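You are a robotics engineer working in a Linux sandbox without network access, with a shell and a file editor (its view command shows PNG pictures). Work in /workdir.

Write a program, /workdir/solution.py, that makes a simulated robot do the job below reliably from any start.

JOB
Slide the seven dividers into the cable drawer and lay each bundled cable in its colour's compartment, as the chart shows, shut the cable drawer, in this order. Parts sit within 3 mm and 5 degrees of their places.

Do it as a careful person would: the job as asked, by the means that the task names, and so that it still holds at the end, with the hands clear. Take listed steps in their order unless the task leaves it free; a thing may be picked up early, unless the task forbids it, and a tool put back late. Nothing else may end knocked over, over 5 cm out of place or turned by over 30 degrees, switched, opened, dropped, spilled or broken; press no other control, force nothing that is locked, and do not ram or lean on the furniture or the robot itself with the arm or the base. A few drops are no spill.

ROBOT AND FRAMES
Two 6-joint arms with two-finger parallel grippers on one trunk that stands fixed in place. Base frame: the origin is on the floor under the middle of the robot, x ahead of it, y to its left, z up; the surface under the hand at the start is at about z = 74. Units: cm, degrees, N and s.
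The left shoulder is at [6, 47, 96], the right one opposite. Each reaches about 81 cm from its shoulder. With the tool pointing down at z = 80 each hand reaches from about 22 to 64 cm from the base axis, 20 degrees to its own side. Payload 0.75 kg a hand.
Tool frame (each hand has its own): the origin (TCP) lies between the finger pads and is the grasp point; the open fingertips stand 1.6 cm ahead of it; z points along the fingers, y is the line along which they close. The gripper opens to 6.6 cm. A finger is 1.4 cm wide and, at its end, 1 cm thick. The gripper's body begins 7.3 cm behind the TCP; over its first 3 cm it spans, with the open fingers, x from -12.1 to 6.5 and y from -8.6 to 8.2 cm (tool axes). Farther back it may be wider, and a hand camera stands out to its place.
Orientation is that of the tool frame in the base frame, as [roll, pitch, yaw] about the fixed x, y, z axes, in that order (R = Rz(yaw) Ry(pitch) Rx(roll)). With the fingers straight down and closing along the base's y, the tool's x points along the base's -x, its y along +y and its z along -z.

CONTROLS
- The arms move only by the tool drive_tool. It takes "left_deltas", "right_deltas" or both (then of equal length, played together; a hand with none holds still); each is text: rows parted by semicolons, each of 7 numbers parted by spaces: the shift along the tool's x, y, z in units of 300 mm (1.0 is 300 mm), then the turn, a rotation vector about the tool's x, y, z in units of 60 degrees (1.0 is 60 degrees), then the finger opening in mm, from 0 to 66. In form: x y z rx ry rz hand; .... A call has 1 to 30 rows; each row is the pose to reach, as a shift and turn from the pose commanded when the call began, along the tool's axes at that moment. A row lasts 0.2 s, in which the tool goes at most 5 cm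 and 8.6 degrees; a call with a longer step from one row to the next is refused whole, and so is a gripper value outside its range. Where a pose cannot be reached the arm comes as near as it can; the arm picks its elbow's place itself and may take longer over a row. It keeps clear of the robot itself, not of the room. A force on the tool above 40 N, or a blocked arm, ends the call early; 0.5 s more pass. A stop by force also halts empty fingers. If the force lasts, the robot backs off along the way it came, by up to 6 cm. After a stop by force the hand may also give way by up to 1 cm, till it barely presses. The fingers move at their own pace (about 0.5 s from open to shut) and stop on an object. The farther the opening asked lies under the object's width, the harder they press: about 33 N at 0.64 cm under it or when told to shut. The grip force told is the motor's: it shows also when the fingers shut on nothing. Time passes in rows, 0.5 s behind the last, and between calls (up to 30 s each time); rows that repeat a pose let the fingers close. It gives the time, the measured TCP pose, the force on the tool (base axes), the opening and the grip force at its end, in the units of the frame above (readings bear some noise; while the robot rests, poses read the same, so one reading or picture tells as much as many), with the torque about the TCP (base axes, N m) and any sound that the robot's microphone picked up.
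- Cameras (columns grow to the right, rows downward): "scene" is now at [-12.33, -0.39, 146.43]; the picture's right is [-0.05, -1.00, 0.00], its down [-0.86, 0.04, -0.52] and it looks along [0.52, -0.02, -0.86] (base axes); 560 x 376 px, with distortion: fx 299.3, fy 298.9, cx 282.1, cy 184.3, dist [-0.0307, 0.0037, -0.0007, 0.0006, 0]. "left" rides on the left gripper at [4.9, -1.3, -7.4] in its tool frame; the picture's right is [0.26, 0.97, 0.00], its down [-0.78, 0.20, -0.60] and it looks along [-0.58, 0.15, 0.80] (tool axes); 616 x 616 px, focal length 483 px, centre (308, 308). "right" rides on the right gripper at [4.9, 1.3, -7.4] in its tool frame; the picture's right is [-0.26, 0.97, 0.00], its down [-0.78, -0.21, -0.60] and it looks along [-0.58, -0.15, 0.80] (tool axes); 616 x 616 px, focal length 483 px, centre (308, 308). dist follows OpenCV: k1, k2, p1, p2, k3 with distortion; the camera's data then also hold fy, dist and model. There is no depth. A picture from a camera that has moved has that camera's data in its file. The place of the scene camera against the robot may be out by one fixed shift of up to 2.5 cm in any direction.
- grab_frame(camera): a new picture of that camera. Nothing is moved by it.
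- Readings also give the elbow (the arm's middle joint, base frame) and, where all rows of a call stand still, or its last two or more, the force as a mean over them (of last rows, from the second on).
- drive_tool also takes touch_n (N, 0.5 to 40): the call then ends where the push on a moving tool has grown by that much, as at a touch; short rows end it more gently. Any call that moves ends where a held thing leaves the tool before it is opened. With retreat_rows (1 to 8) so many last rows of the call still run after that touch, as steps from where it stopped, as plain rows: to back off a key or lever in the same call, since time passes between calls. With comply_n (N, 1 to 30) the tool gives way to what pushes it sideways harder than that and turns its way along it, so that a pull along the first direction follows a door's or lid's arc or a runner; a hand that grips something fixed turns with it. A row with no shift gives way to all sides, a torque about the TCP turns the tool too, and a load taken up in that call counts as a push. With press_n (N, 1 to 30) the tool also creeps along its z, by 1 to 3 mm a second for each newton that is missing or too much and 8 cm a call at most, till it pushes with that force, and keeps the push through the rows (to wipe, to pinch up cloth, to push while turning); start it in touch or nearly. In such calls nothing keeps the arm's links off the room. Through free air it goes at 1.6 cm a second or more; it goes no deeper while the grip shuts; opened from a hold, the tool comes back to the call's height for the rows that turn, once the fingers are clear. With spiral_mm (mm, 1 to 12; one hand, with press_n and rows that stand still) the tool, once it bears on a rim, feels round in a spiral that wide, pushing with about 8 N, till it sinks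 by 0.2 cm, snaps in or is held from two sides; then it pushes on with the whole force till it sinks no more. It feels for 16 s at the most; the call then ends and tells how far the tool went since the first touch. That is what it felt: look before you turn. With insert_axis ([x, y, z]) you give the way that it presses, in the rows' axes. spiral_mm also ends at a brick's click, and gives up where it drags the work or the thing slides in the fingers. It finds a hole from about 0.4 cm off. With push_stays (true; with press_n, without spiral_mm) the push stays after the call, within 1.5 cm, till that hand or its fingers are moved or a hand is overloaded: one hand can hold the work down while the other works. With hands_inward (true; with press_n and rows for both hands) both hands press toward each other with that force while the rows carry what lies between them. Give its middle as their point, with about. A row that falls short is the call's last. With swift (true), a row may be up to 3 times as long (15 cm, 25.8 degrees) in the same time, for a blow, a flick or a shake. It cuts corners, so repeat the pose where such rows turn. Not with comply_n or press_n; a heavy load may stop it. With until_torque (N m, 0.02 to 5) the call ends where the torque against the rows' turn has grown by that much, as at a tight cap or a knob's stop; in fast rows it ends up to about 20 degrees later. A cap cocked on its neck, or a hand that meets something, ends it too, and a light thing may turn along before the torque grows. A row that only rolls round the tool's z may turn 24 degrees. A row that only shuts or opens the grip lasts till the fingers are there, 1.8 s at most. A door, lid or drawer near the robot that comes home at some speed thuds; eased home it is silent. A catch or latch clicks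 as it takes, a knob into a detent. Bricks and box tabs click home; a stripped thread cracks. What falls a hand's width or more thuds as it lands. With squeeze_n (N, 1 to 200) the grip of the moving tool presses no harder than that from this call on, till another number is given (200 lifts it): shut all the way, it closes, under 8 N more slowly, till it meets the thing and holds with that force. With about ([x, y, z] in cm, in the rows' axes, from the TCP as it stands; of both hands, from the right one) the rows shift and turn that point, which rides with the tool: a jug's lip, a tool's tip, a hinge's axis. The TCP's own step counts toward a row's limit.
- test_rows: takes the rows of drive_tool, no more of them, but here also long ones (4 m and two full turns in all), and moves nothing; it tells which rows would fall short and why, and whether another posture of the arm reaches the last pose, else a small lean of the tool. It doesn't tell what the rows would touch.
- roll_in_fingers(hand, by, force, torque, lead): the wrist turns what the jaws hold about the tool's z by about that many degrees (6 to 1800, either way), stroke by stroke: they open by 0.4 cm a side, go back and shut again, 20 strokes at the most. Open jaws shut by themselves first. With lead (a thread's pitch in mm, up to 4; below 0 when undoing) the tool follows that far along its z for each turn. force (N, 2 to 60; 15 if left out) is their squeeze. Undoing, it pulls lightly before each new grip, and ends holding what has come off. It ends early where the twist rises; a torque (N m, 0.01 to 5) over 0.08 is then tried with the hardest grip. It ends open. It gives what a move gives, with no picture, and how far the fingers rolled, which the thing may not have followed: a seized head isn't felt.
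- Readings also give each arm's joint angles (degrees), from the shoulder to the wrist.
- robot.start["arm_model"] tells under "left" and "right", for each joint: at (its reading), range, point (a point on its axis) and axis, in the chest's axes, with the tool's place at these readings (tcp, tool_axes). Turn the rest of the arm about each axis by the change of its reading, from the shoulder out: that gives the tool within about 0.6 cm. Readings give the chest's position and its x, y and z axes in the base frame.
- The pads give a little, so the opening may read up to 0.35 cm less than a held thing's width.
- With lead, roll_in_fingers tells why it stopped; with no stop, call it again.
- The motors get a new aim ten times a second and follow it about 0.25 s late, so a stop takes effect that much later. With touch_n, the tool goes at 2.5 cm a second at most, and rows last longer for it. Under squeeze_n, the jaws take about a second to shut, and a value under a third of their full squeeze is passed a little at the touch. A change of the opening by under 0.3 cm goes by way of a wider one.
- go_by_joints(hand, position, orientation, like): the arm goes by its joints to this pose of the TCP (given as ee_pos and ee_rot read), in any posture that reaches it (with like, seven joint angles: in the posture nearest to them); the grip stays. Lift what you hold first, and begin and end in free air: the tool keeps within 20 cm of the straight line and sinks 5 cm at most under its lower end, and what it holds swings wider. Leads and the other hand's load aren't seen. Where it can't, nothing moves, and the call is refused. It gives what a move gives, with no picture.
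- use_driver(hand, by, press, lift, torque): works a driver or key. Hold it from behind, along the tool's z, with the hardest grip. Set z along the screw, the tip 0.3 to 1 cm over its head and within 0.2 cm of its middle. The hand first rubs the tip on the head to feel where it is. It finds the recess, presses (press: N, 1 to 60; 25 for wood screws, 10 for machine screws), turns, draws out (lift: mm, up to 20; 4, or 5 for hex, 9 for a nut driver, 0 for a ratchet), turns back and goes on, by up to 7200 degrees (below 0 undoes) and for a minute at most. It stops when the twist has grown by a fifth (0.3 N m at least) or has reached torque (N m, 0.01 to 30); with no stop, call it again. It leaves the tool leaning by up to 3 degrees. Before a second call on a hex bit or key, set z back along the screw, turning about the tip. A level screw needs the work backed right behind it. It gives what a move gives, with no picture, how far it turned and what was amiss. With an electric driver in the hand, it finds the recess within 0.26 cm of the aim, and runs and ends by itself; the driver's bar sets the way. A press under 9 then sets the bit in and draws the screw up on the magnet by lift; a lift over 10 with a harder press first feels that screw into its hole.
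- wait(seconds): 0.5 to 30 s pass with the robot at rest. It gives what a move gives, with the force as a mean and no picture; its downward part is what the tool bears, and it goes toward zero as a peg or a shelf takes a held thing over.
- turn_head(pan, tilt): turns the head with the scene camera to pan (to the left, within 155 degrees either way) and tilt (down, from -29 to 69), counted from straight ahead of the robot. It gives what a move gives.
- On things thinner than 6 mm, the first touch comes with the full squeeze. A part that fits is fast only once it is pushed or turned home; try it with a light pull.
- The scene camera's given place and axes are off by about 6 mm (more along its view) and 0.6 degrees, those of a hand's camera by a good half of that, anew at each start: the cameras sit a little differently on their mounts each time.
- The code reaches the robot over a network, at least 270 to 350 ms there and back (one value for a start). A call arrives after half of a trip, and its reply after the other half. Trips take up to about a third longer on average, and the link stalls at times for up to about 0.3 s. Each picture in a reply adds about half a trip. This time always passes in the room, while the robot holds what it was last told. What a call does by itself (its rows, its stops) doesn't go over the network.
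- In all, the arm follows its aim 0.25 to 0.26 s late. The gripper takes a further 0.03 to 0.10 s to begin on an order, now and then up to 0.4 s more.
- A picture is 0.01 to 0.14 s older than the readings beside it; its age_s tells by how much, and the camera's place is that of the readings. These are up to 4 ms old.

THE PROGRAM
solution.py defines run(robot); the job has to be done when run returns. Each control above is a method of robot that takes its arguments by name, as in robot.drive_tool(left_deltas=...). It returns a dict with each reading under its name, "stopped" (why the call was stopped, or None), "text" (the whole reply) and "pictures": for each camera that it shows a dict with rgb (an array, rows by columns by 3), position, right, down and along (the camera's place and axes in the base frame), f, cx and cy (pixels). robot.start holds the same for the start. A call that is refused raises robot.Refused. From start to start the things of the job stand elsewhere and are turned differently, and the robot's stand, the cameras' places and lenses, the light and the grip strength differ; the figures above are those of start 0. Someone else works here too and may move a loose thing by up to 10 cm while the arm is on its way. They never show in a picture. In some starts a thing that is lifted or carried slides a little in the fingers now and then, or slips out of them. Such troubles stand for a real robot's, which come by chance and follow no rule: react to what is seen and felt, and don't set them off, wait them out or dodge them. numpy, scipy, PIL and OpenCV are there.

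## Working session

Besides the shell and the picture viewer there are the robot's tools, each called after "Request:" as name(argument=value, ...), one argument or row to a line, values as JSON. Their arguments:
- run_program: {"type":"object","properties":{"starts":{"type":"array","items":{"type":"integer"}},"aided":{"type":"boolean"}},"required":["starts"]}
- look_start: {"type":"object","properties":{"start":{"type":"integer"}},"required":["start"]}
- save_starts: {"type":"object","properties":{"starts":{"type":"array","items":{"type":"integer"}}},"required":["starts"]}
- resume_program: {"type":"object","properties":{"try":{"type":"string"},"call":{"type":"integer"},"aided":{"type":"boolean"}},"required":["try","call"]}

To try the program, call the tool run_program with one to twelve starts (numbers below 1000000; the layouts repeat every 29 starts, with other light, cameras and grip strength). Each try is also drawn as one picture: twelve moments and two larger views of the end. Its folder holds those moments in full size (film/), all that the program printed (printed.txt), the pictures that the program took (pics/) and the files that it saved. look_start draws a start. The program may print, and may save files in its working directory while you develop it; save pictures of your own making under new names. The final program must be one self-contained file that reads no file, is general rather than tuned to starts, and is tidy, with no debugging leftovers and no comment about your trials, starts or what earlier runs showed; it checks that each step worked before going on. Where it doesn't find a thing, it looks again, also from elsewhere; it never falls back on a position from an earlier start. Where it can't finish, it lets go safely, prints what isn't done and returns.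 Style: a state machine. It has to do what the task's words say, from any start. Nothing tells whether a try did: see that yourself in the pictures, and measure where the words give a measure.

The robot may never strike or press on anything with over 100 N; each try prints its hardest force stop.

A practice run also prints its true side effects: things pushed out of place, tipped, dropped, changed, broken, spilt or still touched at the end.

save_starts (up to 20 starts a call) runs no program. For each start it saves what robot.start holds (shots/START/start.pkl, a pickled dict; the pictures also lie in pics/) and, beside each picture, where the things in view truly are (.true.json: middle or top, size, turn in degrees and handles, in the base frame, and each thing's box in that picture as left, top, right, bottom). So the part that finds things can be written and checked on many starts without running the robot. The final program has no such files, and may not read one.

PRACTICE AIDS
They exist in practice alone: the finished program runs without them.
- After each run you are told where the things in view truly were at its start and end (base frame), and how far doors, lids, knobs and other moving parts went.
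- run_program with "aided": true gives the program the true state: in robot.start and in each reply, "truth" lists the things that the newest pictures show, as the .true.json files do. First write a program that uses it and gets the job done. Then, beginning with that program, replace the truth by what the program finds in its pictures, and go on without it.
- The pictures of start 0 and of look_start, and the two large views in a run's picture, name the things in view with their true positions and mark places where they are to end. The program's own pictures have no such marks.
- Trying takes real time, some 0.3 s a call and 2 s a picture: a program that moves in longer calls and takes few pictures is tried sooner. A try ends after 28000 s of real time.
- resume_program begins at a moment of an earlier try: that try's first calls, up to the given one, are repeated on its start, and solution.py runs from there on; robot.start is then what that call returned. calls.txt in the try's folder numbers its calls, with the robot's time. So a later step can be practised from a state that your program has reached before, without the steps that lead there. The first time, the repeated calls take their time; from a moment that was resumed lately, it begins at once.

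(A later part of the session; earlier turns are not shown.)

```bash
cd /workdir && cat src/j_job.py
```

```text
# ------------------------------------------------------------------ the job

HEAD_POSES = ((0, 50), (18, 54), (-18, 54), (0, 60))
MOST_SETBACKS, MOST_ROUNDS = 18, 120

# Views of the drawer for calibrating the left arm: (point looked at, yaws, leans, distance).
CALIBRATION_VIEWS = (((0, 10, 2), (-50, -40, -30), (30, 20, 10), 44),
                     ((0, 14, 2), (10, 0, -10, -20), (20, 30, 10), 36),
                     ((0, 18, 2), (-15, -25, -40), (8, 18, 30), 28),
                     ((2, 14, 2), (-55, -45), (22, 30, 40), 28),
                     ((2, 17, 2), (-25, -35, -45), (38, 30), 22),
                     ((2, 8, 2), (0, -12, -24, -36, -48), (30, 40), 25))


class Job:
    """The state machine.  Each state is a method that returns the next state, or None at the end."""

    def __init__(self, robot):
        self.robot, self.room = robot, Room()
        self.arms = [Arm(robot, side, self.room) for side in ('left', 'right')]
        self.room.put('table', np.eye(4), [TABLE])
        self.room.put('stand', np.eye(4), STAND)
        self.room.put('unseen', np.eye(4), [box(20, 50, -70, 70, 0, 82), box(50, 90, -70, 70, 0, 84)])
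        self.open_drawer = self.head_error = self.order = self.table = self.rack = None
        self.uncalibrated, self.depth, self.pushes, self.is_shut = list(self.arms), 0.0, 0, False
        self.slots, self.filled, self.cables, self.laid, self.blocked = list(range(7)), [], {}, [], []
        self.arm = self.groove = self.colour = self.spot = self.stray = self.last_seen = self.sighted = self.way = None
        self.rounds, self.setbacks, self.misses, self.tries = 0, 0, collections.Counter(), 0
        self.stray_waits, self.gentle_grips, self.false_cables = False, {}, []

    def run(self):
        state = self.survey
        while state:
            log(state.__name__, self.robot.n, self.robot.t)  #dbg
            try:
                state = state()
            except Exception as trouble:
                print(f'{state.__name__}: {trouble}')
                log('SETBACK', state.__name__, trouble, self.robot.n); save_state(self); note_bug(trouble)  #dbg
                self.setbacks += 1
                self.misses[self.colour] += 1
                state = self.recover if self.setbacks < MOST_SETBACKS + 3 else None
        self.report()

    def report(self):
        undone = [f'the divider of groove {k + 1}' for k in range(7) if k not in self.filled]
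        undone += [f'the {colour} cable' for colour in COLOURS if colour not in self.laid]
        undone += [] if self.is_shut else ['shutting the drawer']
        print('Not done: ' + ', '.join(undone) if undone else 'Done.')

    # What is known of the room

    @property
    def drawer(self):
        return self.open_drawer @ pose([self.depth, 0, 0])

    def furniture(self):
        """The drawer and its cabinet, as things that hide others."""
        return [(self.drawer, DRAWER_SOLIDS + [HANDLE]), (self.open_drawer, [CABINET, CHART])]

    def refresh_room(self):
        self.room.remove('unseen')
        for name, (T, solids) in zip(('drawer', 'cabinet'), self.furniture()):
            self.room.put(name, T, solids)
        self.room.put('dividers', self.drawer, divider_solids(self.filled))
        if self.rack is not None:
            self.room.put('rack', self.rack, rack_solids(self.slots))
        self.room.put('stray', self.stray, [] if self.stray is None else [DIVIDER_BOX])
        for colour in COLOURS:
            self.room.remove(colour)
        for colour, cable in self.cables.items():
            self.room.put(colour, cable, [CABLE_BOX])

    def other(self, arm):
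        return self.arms[1 - self.arms.index(arm)]

    def holder(self):
        return next((arm for arm in self.arms if arm.held is not None), None)

    def engage(self, arm):
        """Make this the working arm; the other one gets out of its way."""
        self.other(arm).park()
        self.arm = arm
        return arm

    def head_picture(self, pan, tilt):
        self.robot.turn_head(pan=pan, tilt=tilt)
        picture = Picture(self.robot.grab_frame(camera='scene')['pictures']['scene'])
        if self.head_error is not None:
            picture.camera = picture.camera @ self.head_error
        picture.table = table_tone([picture])
        dump('scene', picture)  #dbg
        return picture

    def sight_drawer(self, picture):
        """The drawer's pose as a hand's picture shows it, or None; notes it if the drawer has slid."""
        for slide in (0.4, 2.5, 8):
            drawer = track_drawer(picture, self.drawer, self.filled, slide)
            if drawer is not None:
                depth = (inverse(self.open_drawer) @ drawer)[0, 3]
                self.depth = depth if depth > 0.45 else 0.0
                self.refresh_room()
                return drawer
        return None

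    def sight_open_drawer(self, picture):
        drawer = self.sight_drawer(picture)
        if self.depth > 0:
            raise Setback('the drawer is not fully open')
        return drawer

    # Finding things

    def survey(self):
        """Look over the table from the head, from one head pose after another until all is found."""
        for arm in sorted(self.arms, key=lambda a: a is not self.arm):
            arm.park()
        self.cables = {}
        for pan, tilt in HEAD_POSES:
            picture = self.head_picture(pan, tilt)
            if self.find_drawer(picture) and self.find_loose_things(picture):
                return self.calibrate if self.uncalibrated else self.choose
        if len(self.filled) < 7:
            raise Setback('not everything is in sight')
        return self.choose if self.cables or self.holder() else self.find_cable

    def find_drawer(self, picture):
        if self.open_drawer is None:
            found = locate_drawer(picture)
            if found is None:
                return False
            self.open_drawer, self.head_error = found[0], inverse(picture.camera) @ found[1]
            picture.camera = found[1]
        depth = depth_of(picture, self.open_drawer)
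        if depth is not None and max(depth, self.depth - depth) > 1.2:
            self.depth = depth if depth > 1.2 else 0.0
        self.order = self.order or read_chart(picture, self.open_drawer)
        return self.order is not None

    def find_loose_things(self, picture):
        """Note the rack and the cables that show.  Returns whether all that the next steps need has been found."""
        rack = locate_rack(picture, self.slots, self.furniture())
        if rack is not None and (self.rack is None or np.abs(rack - self.rack)[:2, [0, 3]].dot([14, 1]).max() > 1.5):
            self.rack = rack
        hiding = [(arm.pose, hand_solids(arm.gap)) for arm in self.arms]
        hiding += [(T, [CABLE_BOX]) for T in (*self.cables.values(), *self.false_cables)]
        plan = Plan(picture, pose([46, 0, CABLE_Z]), 27, 68, 0.3, self.furniture() + hiding)
        self.table = plan.keep_to_table()
        self.cables.update(find_cables(plan, self.missing_colours()))
        self.refresh_room()
        return rack is not None or not self.slots if len(self.filled) < 7 else not self.missing_colours()

    def missing_colours(self):
        """The colours of the cables whose place is not known."""
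        held = [self.colour] if len(self.filled) == 7 and self.holder() else []
        return [colour for colour in COLOURS if colour not in (*self.laid, *self.cables, *held)]

    def calibrate(self):
        """Learn where an arm's hand and camera truly are by looking at the drawer from several postures."""
        arm, pictures = self.engage(self.uncalibrated[0]), []
        for target, yaws, leans, distance in CALIBRATION_VIEWS:
            attitudes = [attitude(yaw * arm.sign, lean) for yaw in yaws for lean in leans]
            q = arm.viewpoint(apply(self.drawer, np.multiply(target, [1, arm.sign, 1])), attitudes, distance)
            if q is not None:
                arm.travel(q, OPEN)
                pictures.append(arm.look())
        mount = fit_mount(pictures, arm.mount, arm.gap) if pictures else None
        if mount is None:
            raise Setback(f'the {arm.side} camera does not show its fingers')
        arm.mount = mount
        dump('calibrate', arm.side, mount, arm.gap, self.drawer, *pictures)  #dbg
        for _ in range(2):
            sightings = []
            for picture in pictures:
                picture.mask_fingers(mount, arm.gap)
                fit = fit_drawer(picture, inverse(arm.pose_at(picture.joints) @ mount) @ self.drawer, self.order)
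                sightings += [(picture.joints, self.drawer @ inverse(fit.T))] if fit else []
            errors = arm.calibrate(sightings) if len(sightings) >= 3 else np.zeros(0)
            log('  calibrated', len(pictures), errors, arm.offsets, arm.shift)  #dbg
        if (errors < 0.5).sum() < 3:
            raise Setback(f'the {arm.side} camera does not show the drawer well enough')
        for picture, (T, solids) in itertools.product(pictures, self.furniture()):
            picture.mask(T, solids)
        arm.table_tone = table_tone(pictures, self.drawer[:2, 3] - [8, 0], 16, 45)
        self.uncalibrated.remove(arm)
        self.room.put('stand', pose(arm.shift), STAND)
        return self.calibrate if self.uncalibrated else self.choose

    def choose(self):
        """Go on with the first step of the job that is not done."""
        self.refresh_room()
        self.rounds += 1
        if self.rounds > MOST_ROUNDS:
            return self.give_up
        holder = self.holder()
        if holder is None and len(self.filled) + len(self.slots) < 7 and not (self.slots and self.stray_waits):
            return self.find_stray
        if self.depth > 0 and not self.blocked and len(self.laid) < len(COLOURS):
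            return self.reopen
        if holder is not None:
            self.arm = holder
            return self.lay_cable if len(self.filled) == 7 else self.carry_divider
        if len(self.filled) < 7:
            return self.take_divider
        if len(self.laid) < len(COLOURS):
            return self.take_cable if self.cables else self.survey
        return self.shut

    def nearest_arms(self, T):
        return sorted(self.arms, key=lambda arm: -arm.sign * T[1, 3])

    def pick_plan(self, plans, colour=None):
        """The first of these plans; after setbacks a later one, so that the same thing is not tried over and over."""
        plans = list(itertools.islice(plans, 1 + self.misses[colour] // 2))
        return plans[-1] if plans else None

    # Dividers

    def empty_grooves(self):
        return [groove for groove in range(7) if groove not in self.filled]

    def fitting_grips(self, arm):
        """The grips with which this arm can fill some empty groove, those for the leftmost first.

        A groove is reached for, with a grip near the divider's end, only if neither arm gets there otherwise."""
        def reaches(hand, grips):
            return (grip for grip in grips if fitting_posture(hand, self.drawer, groove, inverse(grip), 42) is not None)

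        for groove in self.empty_grooves():
            yield from reaches(arm, FITTING_GRIPS)
            if all(next(reaches(hand, FITTING_GRIPS), None) is None for hand in self.arms):
                yield from reaches(arm, REACHING_GRIPS)

    def divider_plans(self, dividers, arms, movable, way=STRAIGHT_UP):
        """Ways to take a divider, which is given in each pose that it may be faced in: (arm, pose, grip, posture).

        Those that may brush the movable things come last."""
        for ignore, arm in itertools.product(((), movable), arms):
            face_grips = [*itertools.islice(self.fitting_grips(arm), 2), *PLAIN_GRIPS]
            holds = [(divider, grip) for grip in face_grips for divider in dividers if (divider @ grip)[2, 2] < -0.55]
            holds += [hold for pair in zip(*([(d, grip) for grip in cross_grips(d)] for d in dividers[:2])) for hold in pair]
            for divider, grip in holds:
                q = taking_posture(arm, divider, grip, way, ignore)
                if q is not None:
                    yield arm, divider, grip, q

    def take_divider(self):
        """Find the leftmost divider in the rack and close on it; if it is not there twice, count it as a stray."""
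        divider = self.rack @ in_slot(self.slots[0])
        arms = self.nearest_arms(divider)
        arm = self.engage(next(self.divider_plans([divider], arms, ['stray']), arms)[0])
        arm.travel(side_view(arm, divider, self.misses[None]), OPEN)
        picture = arm.look()
        seen = first_in_rack(picture, self.rack, self.slots)
        rack, score = fit_rack(picture, self.rack, self.slots, 8, self.furniture())
        log('  rack', self.slots[0], to_vector(inverse(self.rack) @ rack)[[0, 1, 5]], round(float(score), 2))  #dbg
        if not self.misses and (seen is None or (score > 0.55 and np.linalg.norm((rack - self.rack)[:3, 3]) > 2.5)):
            raise Setback('the rack is not where it was')
        if seen is not None:
            self.rack, divider = shifted(self.rack, (seen - divider)[:3, 3]), seen
        self.refresh_room()
        plan = self.pick_plan(self.divider_plans([divider], [arm], ['stray']))
        if plan is None:
            raise Setback('the next divider is out of reach')
        try:
            take_divider(*plan)
        except Setback:
            if self.misses:
                self.last_seen = self.rack @ in_slot(self.slots.pop(0))
            raise
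        self.slots.pop(0)
        self.way = STRAIGHT_UP
        return self.lift_divider

    def lift_divider(self):
        self.tries, self.stray_waits = 0, False
        self.refresh_room()
        self.arm.move(*(shifted(self.arm.pose, shift) for shift in self.way), step=1.0, touching=True)
        return self.survey if self.depth > 0 else self.carry_divider

    def look_down_on(self, point):
        """Pictures of a place on the table from several sides, by the hand that gets the most of them."""
        sides = ((-60, -45, -30), (60, 45, 30), (0, -15, 15))
        views = {arm: [q for yaws in sides for q in [arm.viewpoint(point, [
            attitude(yaw - 11 * arm.sign, lean) for yaw in yaws for lean in (0, -10, 10, 20, 30)], 30)] if q is not None]
            for arm in self.nearest_arms(pose(point))}
        arm, pictures = self.engage(max(views, key=lambda a: len(views[a]))), []
        for q in views[arm]:
            arm.travel(q, OPEN)
            pictures.append(arm.look())
        return pictures

    def stray_places(self):
        """Where to look for a missing divider: where it was last seen, where the head sees spare wood, and elsewhere."""
        yield self.last_seen
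        for arm in self.arms:
            arm.park()
        picture = self.head_picture(*HEAD_POSES[0])
        picture.free &= picture.outline_of(np.c_[self.table, np.full(len(self.table), TABLE_Z)])
        yield search_divider([picture], pose([45, 0, TABLE_Z + 2]), 60, *self.known_things())[0]
< truncated lines 301-409 >
...m.look()

    def check_divider(self):
        """See that the divider stands on the floor in its groove; if two views show it high, press it home."""
        arm, groove, high = self.arm, self.groove, []
        for offset, height in ((6.5, 11), (5, 13), (8, 11), (-3, 12)):
            picture = self.look_into_drawer(np.clip(groove_y(groove) + arm.sign * offset, -23, 23), height)
            drawer = self.sight_drawer(picture)
            self.room.put('dividers', self.drawer, divider_solids(self.filled + [groove]))
            feet = None if drawer is None else seat_of(picture, drawer, groove, self.filled)
            log('  DIVIDER', groove, arm.side, feet, 'true', true_divider(arm, groove))  #dbg
            if feet is not None and feet.max() < 0.25:
                self.filled.append(groove)
                self.misses.clear()
                return self.choose
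            high += [] if feet is None else [feet]
            if len(high) == 2:
                return self.press_home(drawer, np.mean(high, axis=0))
        raise Setback('the divider does not show in its groove')

    def press_home(self, drawer, feet):
        """Take the divider in its groove again, by the first grip that reaches, and push it down level."""
        self.tries += 1
        slope = math.degrees((feet[0] - feet[1]) / DIVIDER[0])
        arm, divider = self.arm, drawer @ in_groove(self.groove, 0, feet.mean()) @ pose(rotation=turn('y', slope))
        for grip in (FITTING_GRIPS[1], *REACHING_GRIPS) if self.tries < 8 else ():
            q = arm.posture_for([divider @ grip @ STAND_OFF, divider @ grip], -0.3, gap=opening_for(grip))
            if q is not None:
                take_divider(arm, divider, grip, q)
                arm.move(drawer @ in_groove(self.groove, -0.4, -0.4) @ inverse(arm.held), step=0.3, touching=True)
                return self.leave_divider
        raise Setback('the divider does not go down to the floor')

    # Cables

    def compartment(self, colour, drawer=None):
        return (self.drawer if drawer is None else drawer) @ in_compartment(self.order.index(colour))

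    def direct_plan(self, colour, cable, room=ROOMY):
        """How one arm can take this cable straight to its compartment: (arm, grip, picking); or None."""
        if colour not in self.gentle_grips:
            self.gentle_grips[colour] = laying_grips(self.nearest_arms(self.compartment(colour)), self.compartment(colour))
        options = ((arm, grip, picking(arm, cable, grip, colour, room)) for arm, grip in self.gentle_grips[colour])
        return self.pick_plan((option for option in options if option[2]), colour)

    def free_spots(self):
        """Places on the table where a cable would lie well clear of all else, the most central first."""
        outline = box_points(CABLE_BOX, 1.0)
        for y in (0, 4, -4, 8, -8, 12, -12, 17, -17, 22, -22, 28, -28):
            for back, yaw in ((21, 0), (24, 0), (22, 45), (22, -45), (21, 90), (26, 90)):
                spot = pose([self.open_drawer[0, 3] - back, y, CABLE_Z], turn('z', yaw))
                points = apply(spot, outline)
                if (self.room.clearance(points, ('table',)) > 1.5 and
                        min(cv2.pointPolygonTest(self.table, tuple(p), True) for p in points[:, :2]) > 2):
                    yield spot

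    def relay_plan(self, colour, room):
        """How a cable can be moved to a place from which it gets to its compartment: (arm, grip, picking, place); or None."""
        cable = self.cables[colour]
        grips = [(arm, cable_grip(arm, lean, roll)) for roll in (0, 6, 12, 16) for arm in self.nearest_arms(cable)
                 for lean in (15, 5, 25, 35, 44)]
        options = ((arm, grip, picking(arm, cable, grip, colour, room)) for arm, grip in grips)
        picks = list(itertools.islice((option for option in options if option[2]), 6))
        self.room.remove(colour)
        try:
            for spot in self.free_spots() if picks else []:
                if self.depth > 0 or self.direct_plan(colour, spot):
                    for (arm, grip, pick), faced in itertools.product(picks, (spot, spot @ END_FOR_END)):
                        if laying(arm, faced, inverse(grip), TABLE_DROPS):
                            return arm, grip, pick, faced
            return None
        finally:
            self.refresh_room()

    def cable_plan(self, *rooms):
        """A way to go on with the cables, or None; one that keeps giving trouble waits for the others."""
        for troublesome, room in itertools.product((False, True), rooms):
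            waiting = [colour for colour in self.order if colour in self.cables and (self.misses[colour] > 2) == troublesome]
            for colour in [] if self.blocked else waiting:
                plan = self.direct_plan(colour, self.cables[colour], room)
                if plan:
                    return colour, *plan, None
            for colour in waiting:
                plan = self.relay_plan(colour, room) if colour in (self.blocked or waiting) else None
                if plan:
                    return colour, *plan
        return None

    def take_cable(self):
        """Pick up a cable: one that can go straight to its compartment if there is one, else one to move nearer."""
        plan = self.cable_plan(ROOMY, CLOSE) if self.depth > 4 else self.cable_plan(ROOMY)
        if plan is None and self.depth < 12 and self.pushes < 4 and self.cable_plan(WITHOUT_DRAWER):
            return self.make_room
        plan = plan or self.cable_plan(CLOSE, BRUSHING)
        if plan is None:
            self.blocked = []
            raise Setback('no cable can be reached')
        colour, arm, grip, (q, guess, opening, way), self.spot = plan
        log('  plan', colour, arm.side, to_vector(grip)[[0, 2]], grip[:3, 2], opening, 'spot', None if self.spot is None else self.spot[:2, 3])  #dbg
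        self.colour = colour
        self.engage(arm).travel(q, opening)
        cable = sight_cable(arm, guess, colour, self.furniture())
        if cable is None:
            self.false_cables += [guess] if self.misses[colour] % 2 else []
            raise Setback(f'the {colour} cable is not where it was')
        tight = self.room.clearance(apply(cable @ grip, hand_points(opening)), (colour, 'table')) < 0.6
        leeway = 0.3 if tight and self.cables[colour] is not self.sighted else 1.3
        self.cables[colour] = self.sighted = cable
        off = to_vector(inverse(guess) @ cable)
        if np.linalg.norm(off[:3]) > leeway or abs(off[5]) > 10 or not arm.postures(cable @ grip):
            return self.choose
        del self.cables[colour]
        self.refresh_room()
        take_cable(arm, cable, grip)
        arm.move(*(shifted(cable @ grip, shift) for shift in way), step=1.0)
        return self.lay_cable

    def lay_cable(self):
        arm, colour = self.arm, self.colour
        place, drops = (self.compartment(colour), DRAWER_DROPS) if self.spot is None else (self.spot, TABLE_DROPS)
        plan = laying(arm, place, arm.held, drops, arm.gap, (0, 1, 2.2))
        if plan is None:
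            return self.put_aside
        q, let_go, _ = plan
        self.engage(arm).travel(q)
        if self.spot is None:
            picture, believed = arm.look(), self.drawer
            picture.mask(arm.pose @ arm.held, [CABLE_BOX])
            drawer = self.sight_open_drawer(picture)
            let_go = let_go if drawer is None else drawer @ inverse(believed) @ let_go
        log('  drop', to_vector(inverse(place) @ let_go)[:3])  #dbg
        set_down(arm, let_go)
        if self.spot is None:
            return self.check_cable
        self.cables[colour] = self.spot
        self.blocked = [other for other in self.blocked if other != colour]
        return self.choose

    def put_aside(self):
        self.put_down(self.arm)
        raise Setback('what the hand held had to be put down again')

    def put_down(self, arm):
        """Set what this hand holds level on a free part of the table or, failing that, on the cables there."""
        lean = np.clip(wrap(heading(arm.held[[0, 2], 0] * [1, -1]), 180), 0, 50)
        outline = np.r_[arm.load, hand_points(arm.gap)]
        for (height, margin, ignore), y, back, yaw in itertools.product(
                ((0.3, 1.5, ['table']), (CABLE[2], 0.5, COLOURS)), range(0, 40, 4), (21, 25, 17), (0, -45, 45, -90)):
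            hand = pose([self.open_drawer[0, 3] - back, arm.sign * y, 0], attitude(arm.sign * yaw, lean))
            hand[2, 3] = TABLE_Z + height - apply(hand, outline)[:, 2].min()
            on_table = min(cv2.pointPolygonTest(self.table, tuple(p), True) for p in apply(hand, arm.load)[:, :2]) > 2
            q = arm.posture_for([shifted(hand, [0, 0, 5]), hand], margin, ignore=ignore) if on_table else None
            if q is not None:
                self.last_seen = hand @ arm.held
                self.engage(arm).travel(q)
                return set_down(arm, self.last_seen)
        raise Setback('there is no room to put anything down')

    def shows_laid(self, colour):
        """Whether, from one side or another, this cable shows in its compartment, lying front to back."""
        for offset, height in ((0, 11), (3, 14), (-3, 14)):
            picture = self.look_into_drawer(compartment_y(self.order.index(colour)) + offset, height)
            drawer = self.sight_drawer(picture)
            drawer = self.drawer if drawer is None else drawer
            place = self.compartment(colour, drawer)
            cable, score = fit_laid_cable(picture, place, colour, [(drawer, [FRONT_PANEL])])
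            off = to_vector(inverse(place) @ cable)
            log('  CABLE', colour, self.arm.side, off[[0, 1, 5]], round(float(score), 2), 'true', true_laid(self.arm, colour))  #dbg
            if score > 0.2 and abs(off[0]) < 2.6 and abs(off[1]) < 1.6:
                return True
        return False

    def check_cable(self):
        if not self.shows_laid(self.colour):
            raise Setback(f'the {self.colour} cable does not lie in its compartment')
        self.laid.append(self.colour)
        return self.choose

    def find_cable(self):
        """Look in their compartments for the cables that do not show on the table; go on with the others meanwhile."""
        self.blocked, self.false_cables = [colour for colour in self.blocked if colour in self.cables], []
        if self.depth > 0:
            return self.choose
        for colour in self.missing_colours():
            self.engage(self.nearest_arms(self.compartment(colour))[0])
            self.laid += [colour] if self.shows_laid(colour) else []
        if self.missing_colours() and not self.cables:
            raise Setback(f'the {self.missing_colours()[0]} cable is nowhere to be seen')
        return self.choose

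    # The drawer

    def slide_plan(self, depth):
        return sliding([arm for arm in self.nearest_arms(self.drawer) if arm.held is None], self.open_drawer, self.depth, depth)

    def slide(self, depth):
        """Ease the drawer to this depth, feeling for the stop at either end, and note where it gets to."""
        plan = self.slide_plan(depth)
        if plan is None:
            raise Setback('the drawer is out of reach')
        arm, q, start, end, retreat = plan
        sense = np.sign(depth - self.depth)
        onward = sense * self.open_drawer[:3, 0]
        self.engage(arm).travel(q, SHUT)
        arm.move(start, step=0.7, touching=True)
        log('  at start', to_vector(inverse(start) @ arm.pose), (arm.pose - start)[:3, 3], arm.force)  #dbg
        if abs(depth - self.depth) > 2:
            arm.move(shifted(end, -2 * onward), step=0.8, touching=True)
        arm.move(end, step=0.2, touching=True)
        for beyond in np.arange(0.33, OVERTRAVEL.get(depth, 0), 0.33):
            if arm.stopped or -arm.force @ onward > FORCE_AT_STOP:
                break
            arm.move(shifted(end, beyond * onward), step=0.15, touching=True)
            log('  felt', beyond, (arm.pose - end)[:3, 3] @ onward, arm.force)  #dbg
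        short = (end - arm.pose)[:3, 3] @ onward
        log('  slid', depth, 'short', short, 'F', arm.force)  #dbg
        arm.move(*(shifted(arm.pose, shift) for shift in retreat), step=1.0, touching=True)
        self.depth = depth if short < 0.5 else depth - sense * short
        self.refresh_room()

    def make_room(self):
        """Push the drawer part of the way in, or further, to get at cables that lie against it."""
        self.pushes += 1
        self.slide(8.0 if self.depth < 4 else 14.0)
        self.blocked = self.blocked or list(self.cables)
        return self.choose

    def draw_out(self):
        """Pull the drawer open or, from well in, most of the way.  Frees a hand for it if need be."""
        depth = 0.0 if self.depth < WELL_IN else AJAR
        if self.holder() and self.slide_plan(depth) is None:
            self.put_down(self.holder())
        self.slide(depth)

    def reopen(self):
        holder = self.holder()
        for _ in range(3):
            self.draw_out()
            if self.depth == 0:
                break
            self.arm.park()
            self.find_drawer(self.head_picture(*HEAD_POSES[0]))
            self.refresh_room()
        if self.depth > 0 or self.sight_open_drawer(self.look_into_drawer(9 * self.arm.sign)) is None:
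            raise Setback('the drawer does not come fully open')
        return self.choose if self.holder() is holder else self.survey

    def shut(self):
        self.slide(TRAVEL)
        self.arm.park()
        seen = depth_of(self.head_picture(*HEAD_POSES[0]), self.open_drawer)
        if self.depth < TRAVEL or (seen is not None and seen < TRAVEL - 1.8):
            raise Setback('the drawer stops short of shut')
        self.is_shut = True
        return None

    # Trouble

    def recover(self):
        """Get the hands free of whatever they are near, then look at everything again."""
        for arm in sorted(self.arms, key=lambda a: a is not self.arm):
            if arm.held is not None:
                self.last_seen = arm.pose @ arm.held
                arm.take(self.robot.wait(seconds=1))
            if arm.held is None or arm.gap < 0.1:
                arm.let_go(max(arm.gap, arm.opening, 1.5) if arm.gap < 1 else min(OPEN, arm.gap + LETTING_GO))
            if arm.pose[2, 3] < FLOOR_Z + 9:
                arm.back_out()
        self.room.remove('hand')
        self.room.remove('given')
        return self.survey if self.setbacks < MOST_SETBACKS else self.give_up

    def give_up(self):
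        """Lay down whatever is held and stand clear."""
        for arm in sorted(self.arms, key=lambda a: a is not self.arm):
            if arm.held is not None and arm.gap > 0.1:
                self.put_down(arm)
            arm.park()
        return None


def run(robot):
    robot = Spy(robot)  #dbg
    job = Job(robot)  #dbg
    return dev_run(job)  #dbg
    Job(robot).run()
```

```bash
cd /workdir && sed -n 295,412p src/j_job.py
```

```text
        yield self.last_seen
        for arm in self.arms:
            arm.park()
        picture = self.head_picture(*HEAD_POSES[0])
        picture.free &= picture.outline_of(np.c_[self.table, np.full(len(self.table), TABLE_Z)])
        yield search_divider([picture], pose([45, 0, TABLE_Z + 2]), 60, *self.known_things())[0]
        yield from (self.rack, self.drawer @ pose([0, 12, 0]), self.drawer @ pose([0, -12, 0]))

    def known_things(self):
        """All that may hide a stray divider, and those of these things that could be taken for one."""
        wooden = [(self.rack, rack_solids(self.slots)[1:]), (self.drawer, divider_solids(self.filled)), (self.open_drawer, [CHART])]
        return wooden + self.furniture() + [(self.rack, [RACK_BLOCK])], wooden

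    def find_stray(self):
        """Search for a divider that is neither in the rack nor in a groove."""
        self.stray = None
        for place in self.stray_places():
            place = level(place, TABLE_Z + 2)
            self.room.put('stray', place, [box(-8, 8, -8, 8, 0, 6)])
            pictures = self.look_down_on(place[:3, 3])
            self.stray = find_stray_divider(pictures, place, *self.known_things()) if len(pictures) > 1 else None
            if self.stray is not None:
                log('  STRAY', self.robot.n, self.stray[:3, 3], eul(self.stray), 'true', true_stray(self.arm, self.stray))  #dbg
                self.last_seen = self.stray
                return self.take_stray
        self.stray_waits = True
        raise Setback('a divider is missing')

    def take_stray(self):
        """Take hold of the stray divider; if the fingers find no room round it, empty the rack or move the drawer first."""
        self.refresh_room()
        self.way = self.room.way_out(apply(self.stray, box_points(DIVIDER_BOX, 1.0)), ('stray', 'table', 'rack', *COLOURS))
        faced, arms = [self.stray @ flip for flip in FLIPS], self.nearest_arms(self.stray)
        plan = None if self.way is None else self.pick_plan(self.divider_plans(faced, arms, COLOURS, self.way))
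        if plan is None:
            self.stray_waits = True
            if self.slots:
                return self.choose
            if self.stray[0, 3] < self.drawer[0, 3] + PANEL_X + 3:
                self.draw_out() if self.depth > 4 else self.slide(8.0)
            raise Setback('the fingers find no room round the dropped divider')
        log('  stray grip', plan[0].side, to_vector(plan[2]), width_in(plan[2]), self.way.ravel())  #dbg
        self.engage(plan[0])
        take_divider(*plan)
        self.stray = None
        return self.lift_divider

    def carry_divider(self):
        """Take the held divider to an empty groove if the hand and its grip suit one, else pass it on.

        If that gets nowhere, put it down, to take it up afresh."""
        arm = self.arm
        self.tries += 1 if see_held_divider(arm, arm.look()) else 2
        if self.tries > 5:
            return self.put_aside
        for self.groove in self.empty_grooves() if suits_fitting(arm.held) else []:
            q = fitting_posture(arm, self.drawer, self.groove, arm.held, 40 - 3 * self.tries)
            if q is not None:
                self.engage(arm).travel(q)
                return self.fit_divider
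        return self.hand_over

    def hand_over(self):
        """Hold the divider out across the middle; the other hand takes it by a free edge."""
        giver, taker = self.arm, self.other(self.arm)
        grip = next(self.fitting_grips(taker), PLAIN_GRIPS[0])
        for giving, place in handovers(giver, taker, grip, self.open_drawer[0, 3] - 21):
            q = giver.posture_for([giving, giving @ pose([0, 0, -7])], 1.5)
            if q is not None and taking_posture(taker, place, grip) is not None and side_view(taker, place) is not None:
                break
        else:
            raise Setback('the hands cannot meet')
        faced = inverse(giver.held) @ inverse(giving) @ place
        log('  pass', giver.side, place[:3, 3], eul(place), q)  #dbg
        giver.travel(q)
        see_held_divider(giver, giver.look())
        giver.move(place @ inverse(giver.held @ faced))
        divider = giver.pose @ giver.held @ faced
        self.room.put('given', divider, [DIVIDER_BOX])
        self.room.put('hand', giver.pose, hand_solids(giver.gap))
        self.arm = taker
        taker.travel(side_view(taker, divider), OPEN)
        divider = sight_divider(taker, divider, WIDE_SEARCH, [1, 1, 1, 2, 2, 2])
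        self.room.put('given', divider, [DIVIDER_BOX])
        take_divider(taker, divider, grip, taking_posture(taker, divider, grip))
        self.arm = giver
        giver.let_go(giver.gap + 1.5)
        giver.move(giver.pose @ pose([0, 0, -3]), giver.pose @ pose([0, 0, -7]))
        self.room.put('hand', taker.pose, hand_solids(taker.gap))
        self.engage(taker)
        self.room.remove('hand')
        self.room.remove('given')
        return self.carry_divider

    def fit_divider(self):
        if self.sight_open_drawer(self.arm.look()) is None and self.misses[self.colour] % 2 == 0:
            raise Setback('the drawer does not show where it was')
        Insertion(self.arm, self.drawer, self.groove, self.filled).run()
        return self.leave_divider

    def leave_divider(self):
        arm = self.arm
        self.last_seen = arm.pose @ arm.held
        arm.let_go(2.0)
        self.room.put('dividers', self.drawer, divider_solids(self.filled + [self.groove]))
        arm.move(arm.pose @ pose([0, 0, -1.5]), shifted(arm.pose, [-2, 0, 5]), touching=True)
        return self.check_divider

    def look_into_drawer(self, y, height=11):
        """A picture by the working hand from above the drawer's front, about this far to the left in it."""
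        arm = self.arm
        views = (self.drawer @ pose([-7 - k / 2, y + arm.sign * k / 2, height], attitude(-arm.sign * k, lean))
                 for k in range(0, 20, 2) for lean in (20, 30))
        arm.travel(next((q for q in (arm.posture_for([T], 2, gap=OPEN) for T in views) if q is not None), None), OPEN)
        return arm.look()

    def check_divider(self):
        """See that the divider stands on the floor in its groove; if two views show it high, press it home."""
```

```bash
cd /workdir && cat src/f_z_colour.py src/f_divider.py src/f_zzz_stray.py
```

```text
# ------------------------------------------------------------------ seeing things by their colour

# Log brightness, red over green and blue over green, each against the table top.
TONES = {'table': [(0, 0, 0), (-0.6, 0, 0)], 'lining': [(-0.7, 0.49, -0.49)], 'wood': [(-0.4, 0.15, -0.23)],
         'case': [(-1.7, 0.55, -0.25), (-1.4, 0.3, -0.05), (-1.6, 1.0, -0.3)],
         'neutral': [(0.2, -0.05, 0.09), (-0.6, -0.06, 0.14), (-1.15, -0.01, 0.03), (-1.6, 0.08, 0.04)],
         'blue': [(-0.4, -0.33, 0.36)], 'green': [(-0.45, -0.4, -0.19)], 'yellow': [(-0.3, 0.07, -0.6)],
         'pink': [(-0.2, 0.32, 0.24)], 'red': [(-0.5, 0.6, 0.02), (-1.0, 1.0, 0.02)]}
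NEUTRAL = list(TONES).index('neutral')
NEUTRALS = {'white': (0.16, 0.18), 'grey': (-0.22, 0.235), 'black': (-1.12, 0.11)}
CABLE = np.array([10.2, 3.0, 2.3])
CABLE_OUTLINE = [box(-5.0, 5.0, -0.8, 0.8, -0.3, 0.3)] + [box(s * 1.5, s * 4.2, -1.3, 1.3, -0.5, 0.5) for s in (-1, 1)]


def tones_of(rgb):
    shades = np.log(rgb + 6)
    return np.stack([shades.mean(-1), shades[..., 0] - shades[..., 1], shades[..., 2] - shades[..., 1]], -1)


def alike(tones, tone, tolerance):
    return (np.abs(tones - tone) < [1, tolerance, tolerance]).all(-1)


def prevailing(tones, tone, tolerances):
    """The tone near the given one that many of these share."""
    for tolerance in tolerances:
        near = tones[alike(tones, tone, tolerance)]
        tone = np.median(near, axis=0) if len(near) > 0.2 * len(tones) > 10 else tone
    return tone


def table_tone(pictures, middle=(35, 0), half_x=7, half_y=45):
    """The tone that this part of the table has in these pictures of one camera."""
    cells = np.stack(np.meshgrid(middle[0] + span(half_x, 0.5), middle[1] + span(half_y, 0.5), [TABLE_Z]), -1).reshape(-1, 3)
    tones = [tones_of(sample(p.rgb, p.project(cells)))[p.shows(p.project(cells))] for p in pictures]
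    return prevailing(np.concatenate(tones), USUAL_TABLE, (0.4, 0.2, 0.1, 0.06))


def table_tones(tones, known, usual, spread):
    """The bare table's tone in each cell.  Its hue changes from place to place with the light."""
    def blurred(values):
        return cv2.blur(cv2.blur(values.astype(np.float32), (int(2 * spread),) * 2), (int(2 * spread),) * 2)

    local = table = prevailing(tones[known], usual, (0.11, 0.06))
    for tolerance in (0.09, 0.06, 0.05):
        cells = (known & alike(tones, local, tolerance))[..., None].repeat(3, -1)
        local = table + blurred(cells * (tones - table)) / (blurred(cells) + 0.02) * [0, 1, 1]
    return local


def kinds_of(tones):
    """For each of these tones, given against the table's, the index of the nearest kind of surface."""
    return np.argmin([np.square((tones[..., None, :] - known) * [0.15, 1, 1]).sum(-1).min(-1) for known in TONES.values()], axis=0)


class Plan:
    """A picture laid out on the xy plane of a frame, with the kind of surface that shows in each cell."""

    def __init__(self, picture, frame, half_x, half_y, step, hiding=()):
        self.frame, self.step, self.eye = frame, step, apply(inverse(frame), picture.camera[:3, 3])
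        self.cells = np.stack(np.meshgrid(span(half_x, step), span(half_y, step), [0.0]), -1)[:, :, 0]
        pixels = picture.project(apply(frame, self.cells))
        self.known = picture.shows(pixels)
        for T, solids in hiding:
            self.known &= ~self.shadow(T, solids)
        self.rgb = sample(picture.rgb, pixels)
        tones = tones_of(self.rgb)
        self.table = table_tones(tones, self.known, picture.table, 7 / step)
        self.tones, self.kinds = tones - self.table, kinds_of(tones - self.table)

    def mask(self, *kinds):
        return self.known & np.isin(self.kinds, [list(TONES).index(kind) for kind in kinds])

    def shadow(self, T, solids, reach=None):
        """The cells that these boxes cover as seen from the camera; with a reach, only so many round the origin."""
        shape = self.known.shape if reach is None else (2 * reach + 1,) * 2
        covered = np.zeros(shape, np.uint8)
        for solid in solids:
            rays = apply(inverse(self.frame) @ T, box_points(solid, 1000)) - self.eye
            points = self.eye + rays * self.eye[2] / np.maximum(-rays[:, 2:], 0.05 * self.eye[2])
            corners = (points[:, :2] / self.step + (np.array(shape[::-1]) - 1) / 2) * 16
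            cv2.fillConvexPoly(covered, cv2.convexHull(corners.round().astype(np.int32)), 1, shift=4)
        return covered > 0

    def keep_to_table(self):
        """Leave out all that lies off the table.  Returns the table's outline in the world."""
        _, parts, sizes, _ = cv2.connectedComponentsWithStats(self.mask('table').astype(np.uint8), connectivity=4)
        hull = cv2.convexHull(cv2.findNonZero((parts == 1 + sizes[1:, -1].argmax()).astype(np.uint8)))
        self.known &= cv2.fillConvexPoly(np.zeros(parts.shape, np.uint8), hull, 1) > 0
        return apply(self.frame, self.cells[hull[:, 0, 1], hull[:, 0, 0]])[:, :2].astype(np.float32)

    def drop_bulky(self, kind):
        """Leave out patches of this kind that are too wide for a cable."""
        inner = cv2.distanceTransform(self.mask(kind).astype(np.uint8), cv2.DIST_L2, 3) * self.step
        apart = cv2.distanceTransform((inner < 2.7).astype(np.uint8), cv2.DIST_L2, 3) * self.step
        self.kinds[apart < 5] = -1

    def add_dark_strips(self):
        """Count narrow dark patches as neutral: in a blurred picture a black cable takes on the table's hue."""
        light = self.tones[..., 0].astype(np.float32)
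        disc = cv2.getStructuringElement(cv2.MORPH_ELLIPSE, (1 + 2 * round(2.1 / self.step),) * 2)
        self.kinds[self.mask('table') & (cv2.morphologyEx(light, cv2.MORPH_BLACKHAT, disc) > 0.35)] = NEUTRAL

    def match(self, kinds, solids, angles):
        """The pose on the plane at which these boxes best cover the cells of these kinds, and its score."""
        mask, known = self.mask(*kinds).astype(np.float32), self.known.astype(np.float32)
        reach = int((np.abs(solids).max() * 1.4 + 3) / self.step)
        best = (None, -np.inf)
        for angle in angles:
            T = pose(rotation=turn('z', angle))
            inside = self.shadow(self.frame @ T, solids, reach)
            distance = cv2.distanceTransform((~inside).astype(np.uint8), cv2.DIST_L2, 3) * self.step
            scores = correlate(mask - 0.3 * known, inside) / 0.7 - correlate(mask, np.abs(distance - 1) < 0.6)
            if scores.max() > best[1]:
                best = (self.frame @ shifted(T, self.cells.reshape(-1, 3)[scores.argmax()]), scores.max())
        return best


def correlate(image, kernel):
    return cv2.filter2D(image, -1, (kernel / kernel.sum()).astype(np.float32), borderType=cv2.BORDER_CONSTANT)


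def flat(length, width):
    return [box(-length / 2, length / 2, -width / 2, width / 2, 0, 0)]


def cable_kind(colour):
    return 'neutral' if colour in NEUTRALS else colour


def match_cable(plan, kinds, swing):
    rough = plan.match(kinds, CABLE_OUTLINE, span(swing, 6))[0]
    return plan.match(kinds, CABLE_OUTLINE, heading((inverse(plan.frame) @ rough)[:3, 0]) + span(4, 1))


def fit_cable(picture, guess, colour, hiding):
    """The pose of a cable that lies on the table near the guess, and how well it shows."""
    plan = Plan(picture, guess, CABLE[0] / 2 + 3.5, CABLE[1] / 2 + 5.5, 0.1, hiding)
    plan.drop_bulky(cable_kind(colour))
    return match_cable(plan, [cable_kind(colour)], 24)


def fit_laid_cable(picture, place, colour, hiding):
    """The same in a compartment, whose lining may give a pale cable the table's tone."""
    plan = Plan(picture, place, CABLE[0] / 2 + 2.5, PITCH / 2 + 1.5, 0.1, hiding)
    return match_cable(plan, ['neutral', 'table'] if colour in NEUTRALS else [colour], 18)


def shade_of(plan, T):
    """How much lighter than its surroundings the cable at this pose is, and how much more blue than red."""
    inside, around = (plan.shadow(T, flat(9 + rim, 1.4 + rim)) for rim in (0, 6))
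    light, red, blue = np.median(plan.tones[inside], axis=0)
    beside = [plan.tones[around & plan.mask(kind), 0] - TONES[kind][0][0] for kind in ('table', 'lining')]
    return light - np.median(np.concatenate(beside + [[0]])), blue - red


def find_cables(plan, colours):
    """The poses of those of these cables that show in a plan, by colour."""
    found, neutrals = {}, []
    names = [colour for colour in colours if colour in NEUTRALS]
    plan.drop_bulky('neutral')
    plan.add_dark_strips()
    for colour in [*colours, *names[:1] * 2]:
        T, score = plan.match([cable_kind(colour)], flat(9.6, 2.1), range(0, 180, 6))
        log('  cable', colour, T[:2, 3], round(heading(T[:3, 0])), round(score, 2))  #dbg
        if score < (0.35 if colour in NEUTRALS else 0.25):
            continue
        plan.kinds[plan.shadow(T, flat(12, 4.4))] = -1
        if colour in NEUTRALS:
            neutrals.append((T, shade_of(plan, T), score))
        else:
            found[colour] = T
    if neutrals:
        poses, shades, scores = map(np.array, zip(*neutrals))
        log('  neutrals', shades.T, scores)  #dbg
        misfits = np.linalg.norm((shades[:, None] - [NEUTRALS[name] for name in names]) * [1, 3], axis=2)
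        pairs = zip(*linear_sum_assignment(np.minimum(misfits, 0.55) - 0.5 * scores[:, None]))
        found.update({names[k]: poses[i] for i, k in pairs if misfits[i, k] < 0.55})
    return found
# ------------------------------------------------------------------ seeing dividers

BEVEL = 0.06


def divider_edges(eye):
    """The edges of a divider that show from this place in its frame: its outline, then the creases."""
    facing = np.where(np.abs(eye) > DIVIDER / 2, np.sign(eye), 0)
    half = DIVIDER / 2 - [BEVEL, 0, BEVEL]
    outline, creases = [], []
    for along, a, b in ((0, 1, 2), (2, 0, 1), (1, 0, 2)):
        for sign_a in (-1, 1):
            for sign_b in (-1, 1):
                ends = np.zeros((2, 3))
                ends[:, along], ends[:, a], ends[:, b] = (-half[along], half[along]), sign_a * half[a], sign_b * half[b]
                faces = int(facing[a] == sign_a) + int(facing[b] == sign_b)
                if faces:
                    (outline if faces == 1 else creases).append(ends)
    return np.array(outline), np.array(creases).reshape(-1, 2, 3)


def outline_scores(picture, poses, edges, spacing=0.5, reach=2.0):
    """For each pose (thing to camera), the mean contrast across those parts of the edges that show."""
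    points, directions = edge_points(edges, spacing)
    points, ahead = points.astype(np.float32), (points + 0.05 * directions).astype(np.float32)
    shades = np.log(picture.rgb + 15)
    scores = []
    for batch in np.array_split(poses.astype(np.float32), 1 + len(poses) // 1500):
        rotations, origins = batch[:, :3, :3].transpose(0, 2, 1), batch[:, None, :3, 3]
        pixels = picture.pixels(points @ rotations + origins)
        along = picture.pixels(ahead @ rotations + origins) - pixels
        across = along[..., ::-1] * np.float32([reach, -reach]) / (np.hypot(along[..., :1], along[..., 1:]) + 1e-9)
        contrast = np.abs(sample(shades, pixels + across) - sample(shades, pixels - across)) @ np.ones(3, np.float32)
        shown = picture.shows(pixels)
        scores.append((np.minimum(2 * contrast, 1) * shown).sum(1) / np.maximum(shown.sum(1), 0.3 * len(points)))
    return np.concatenate(scores)


def pose_grid(*ranges):
    """All small motions whose shifts and turns are drawn from these six lists."""
    v = np.stack(np.meshgrid(*ranges, indexing='ij'), -1).reshape(-1, 6).astype(float)
    grid = np.tile(np.eye(4), (len(v), 1, 1))
    grid[:, :3, :3], grid[:, :3, 3] = Rotation.from_rotvec(v[:, 3:], degrees=True).as_matrix(), v[:, :3]
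    return grid


def span(limit, step):
    return np.arange(-round(limit / step), round(limit / step) + 1) * step


def fit_divider(picture, guess, grid, spread, about=np.eye(4), hiding=()):
    """A divider's pose in the world, and the fit, searched on a grid of motions of the frame `about` on it."""
    T = inverse(picture.camera) @ guess @ about
    outline, creases = (apply(inverse(about), edges) for edges in divider_edges(apply(inverse(guess), picture.camera[:3, 3])))
    edges, poses = np.concatenate([outline, creases]), T @ grid
    seeds = [T, *poses[np.argsort(-outline_scores(picture, poses, edges, reach=4))[:8]]]
    hiding = [(inverse(guess @ about) @ frame, solids) for frame, solids in hiding]
    fits = [Fit(picture, seed, outline, hiding, spread, (6, 3, 2), T, spacing=0.08) for seed in seeds]
    scores = outline_scores(picture, np.array([fit.T for fit in fits]), edges, spacing=0.08, reach=2.5)
    fit = fits[np.argmax(scores * [fit.share for fit in fits])]
    return picture.camera @ fit.T @ inverse(about), fit


# ------------------------------------------------------------------ dividers that lie any way round

DIVIDER_FACE = np.float32([[x, 0, z] for x in span(7, 1) for z in span(1.6, 0.8)])
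DIVIDER_RIDGE = np.float32([[x, 0, 0] for x in span(7, 0.7)])


def depths_to(picture, known):
    """For each pixel, how deep in the picture it meets one of the known things: (pose, boxes)."""
    pixels = np.dstack(np.meshgrid(*map(np.arange, picture.free.shape[::-1])))[::2, ::2]
    rays = np.dstack([(pixels - picture.centre) / picture.f, np.ones(pixels.shape[:2])]) @ picture.camera[:3, :3].T
    depths = np.full(pixels.shape[:2], 500, np.float32)
    for T, solids in known:
        eye, steps = apply(inverse(T), picture.camera[:3, 3]), 1 / (rays @ T[:3, :3] + 1e-9)
        for low, high in solids:
            a, b = (low - eye) * steps, (high - eye) * steps
            enter = np.minimum(a, b).max(2)
            depths = np.where((enter > 0) & (enter < np.maximum(a, b).min(2)), np.minimum(depths, enter), depths)
    return cv2.resize(depths.astype(np.float32), picture.free.shape[::-1], interpolation=cv2.INTER_NEAREST)


class Evidence:
    """What a picture says about a stray divider, given the things that are known and those of them that are wooden."""

    def __init__(self, picture, near, known, wooden):
        table = Plan(picture, pose(near), 25, 40, 0.5).table[80, 50]
        _, red, blue = np.moveaxis(tones_of(cv2.GaussianBlur(picture.rgb, (0, 0), 0.8)) - table, 2, 0)
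        woody = (red - blue > 0.15) & (red < 0.36) & (-blue > red + np.clip(0.4 * red - 0.06, -0.02, 0.04)) & (-blue < red + 0.42)
        self.picture, self.depths = picture, depths_to(picture, known)
        explained = depths_to(picture, wooden) < self.depths + 0.1
        explained = cv2.dilate((explained & (self.depths < 500)).astype(np.uint8), np.ones((1 + 2 * int(0.006 * picture.f),) * 2)) > 0
        self.unexplained = woody & ~explained & picture.free
        self.worth = np.where(woody, np.where(explained, 0.1, 1), np.where(red > 0.1, -0.6, -1)) * picture.free
        self.worth[[0, -1]] = self.worth[:, [0, -1]] = 0
        self.worth = cv2.GaussianBlur(self.worth.astype(np.float32), (0, 0), 0.003 * picture.f)

    def rate(self, poses):
        """For each pose, the area of the divider that the picture bears out, less the area that it contradicts."""
        seen = np.float32(inverse(self.picture.camera)) @ poses
        axes, middles = seen[:, :3, :3].transpose(0, 2, 1), seen[:, None, :3, 3]
        facing = -(axes * middles).sum(2) / np.linalg.norm(middles, axis=2)
        rating = 0
        for points, axis in ((DIVIDER_FACE, 1), (DIVIDER_RIDGE, 2)):
            side = (np.sign(facing[:, axis]) * np.float32(DIVIDER[axis] / 2))[:, None, None] * axes[:, None, axis]
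            points = points @ axes + middles + side
            pixels = self.picture.pixels(points)
            shown = points[..., 2] < sample(self.depths, pixels) + 0.3
            rating = rating + np.abs(facing[:, axis]) * DIVIDER.prod() / DIVIDER[axis] * (sample(self.worth, pixels) * shown).mean(1)
        return rating


def search_pose(rate, tried, random):
    """The best rated pose that evolves from these rows of x, y, z, yaw, pitch and roll."""
    for spread in (1, 1, 0.8, 0.6, 0.4, 0.3, 0.2, 0.1, 0.1, 0):
        poses = np.tile(np.eye(4, dtype=np.float32), (len(tried), 1, 1))
        poses[:, :3, :3], poses[:, :3, 3] = Rotation.from_euler('ZYX', tried[:, 3:], degrees=True).as_matrix(), tried[:, :3]
        best = np.argsort(-rate(poses))[:int(15 + 100 * spread)]
        parents = tried[random.choice(best, 1200)]
        tried = np.r_[tried[best], parents + spread * random.normal(0, [0.8, 0.8, 0.6, 5, 4, 12], parents.shape)]
    return poses[best[0]].astype(float)


def first_tries(views, near, reach, spin, random):
    """Rows for `search_pose`, placed where the pictures show wood that nothing known accounts for."""
    places = [near[:3, 3] + random.uniform(-1, 1, (500, 3)) * [reach, reach, 3]]
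    for view in views:
        pixels = np.argwhere(view.unexplained)[:, ::-1]
        if len(pixels):
            heights = near[2, 3] + random.uniform(-2, 5, (6000, 1))
            places.append(view.picture.on_level(random.choice(pixels, len(heights)).astype(float), heights))
    places = np.concatenate(places)
    places = random.choice(places[np.abs(places - near[:3, 3]).max(1) < reach], 6000)
    return np.c_[places, random.normal([heading(near[:3, 0]), 0, 0], [spin, 10, 360], places.shape)]


def search_divider(pictures, near, reach, known, wooden):
    """The rough pose of a stray divider within reach of this pose, and the function that rates such poses."""
    views, random = [Evidence(picture, near[:3, 3], known, wooden) for picture in pictures], np.random.default_rng(0)

    def rate(poses):
        poses = np.float32(poses)
        lowest = poses[:, 2, 3] - np.abs(poses[:, 2, :3]) @ np.float32(DIVIDER / 2)
        return sum(view.rate(poses) for view in views) / len(views) - 20 * np.abs(lowest - np.clip(lowest, TABLE_Z - 0.1, 82))

    found = np.array([search_pose(rate, first_tries(views, near, reach, spin, random), random) for spin in (8, 360) * 2])
    return found[rate(found).argmax()], rate


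def refine_divider(pictures, T, known):
    """A divider's pose fitted to the edges in several pictures, and the fits."""
    for radii in ((5,), (3, 2)):
        spread, fits = np.diag(np.square([0.3, 0.2, 0.2, 3, 1.5, 1.5])), []
        for picture in pictures:
            edges = np.concatenate(divider_edges(apply(inverse(T), picture.camera[:3, 3])))
            hiding = [(inverse(T) @ frame, solids) for frame, solids in known]
            fits.append(Fit(picture, inverse(picture.camera) @ T, edges, hiding, spread, radii, spacing=0.2))
            T, spread = picture.camera @ fits[-1].T, fits[-1].covariance + np.diag(np.square([0.1] * 3 + [0.3] * 3))
    return T, fits


def find_stray_divider(pictures, near, known, wooden):
    """The pose of a divider that shows near this pose, beside the known things; or None."""
    best, rate = search_divider(pictures, near, 16, known, wooden)
    most, clear = 0, False
    for nudges in (pose_grid([0], span(0.3, 0.3), span(0.6, 0.6), span(10, 10), [0], [0]),
                   pose_grid(span(0.4, 0.4), [0], span(0.3, 0.3), span(7, 7), [0], [0])):
        for seed in best @ nudges:
            T, fits = refine_divider(pictures, seed, known)
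            area, (count, share) = rate([T])[0], np.mean([(fit.count, fit.share) for fit in fits], axis=0)
            merit = count * share * (area + 10)
            if merit > most:
                best, most, clear = T, merit, count > 55 and share > 0.5 and area > 5
                text = ('     guess', T[:3, 3], eul(T), round(share, 2), round(area, 1), round(merit))  #dbg
    log(*text) if most else log('     no guess')  #dbg
    return best if clear else None
```

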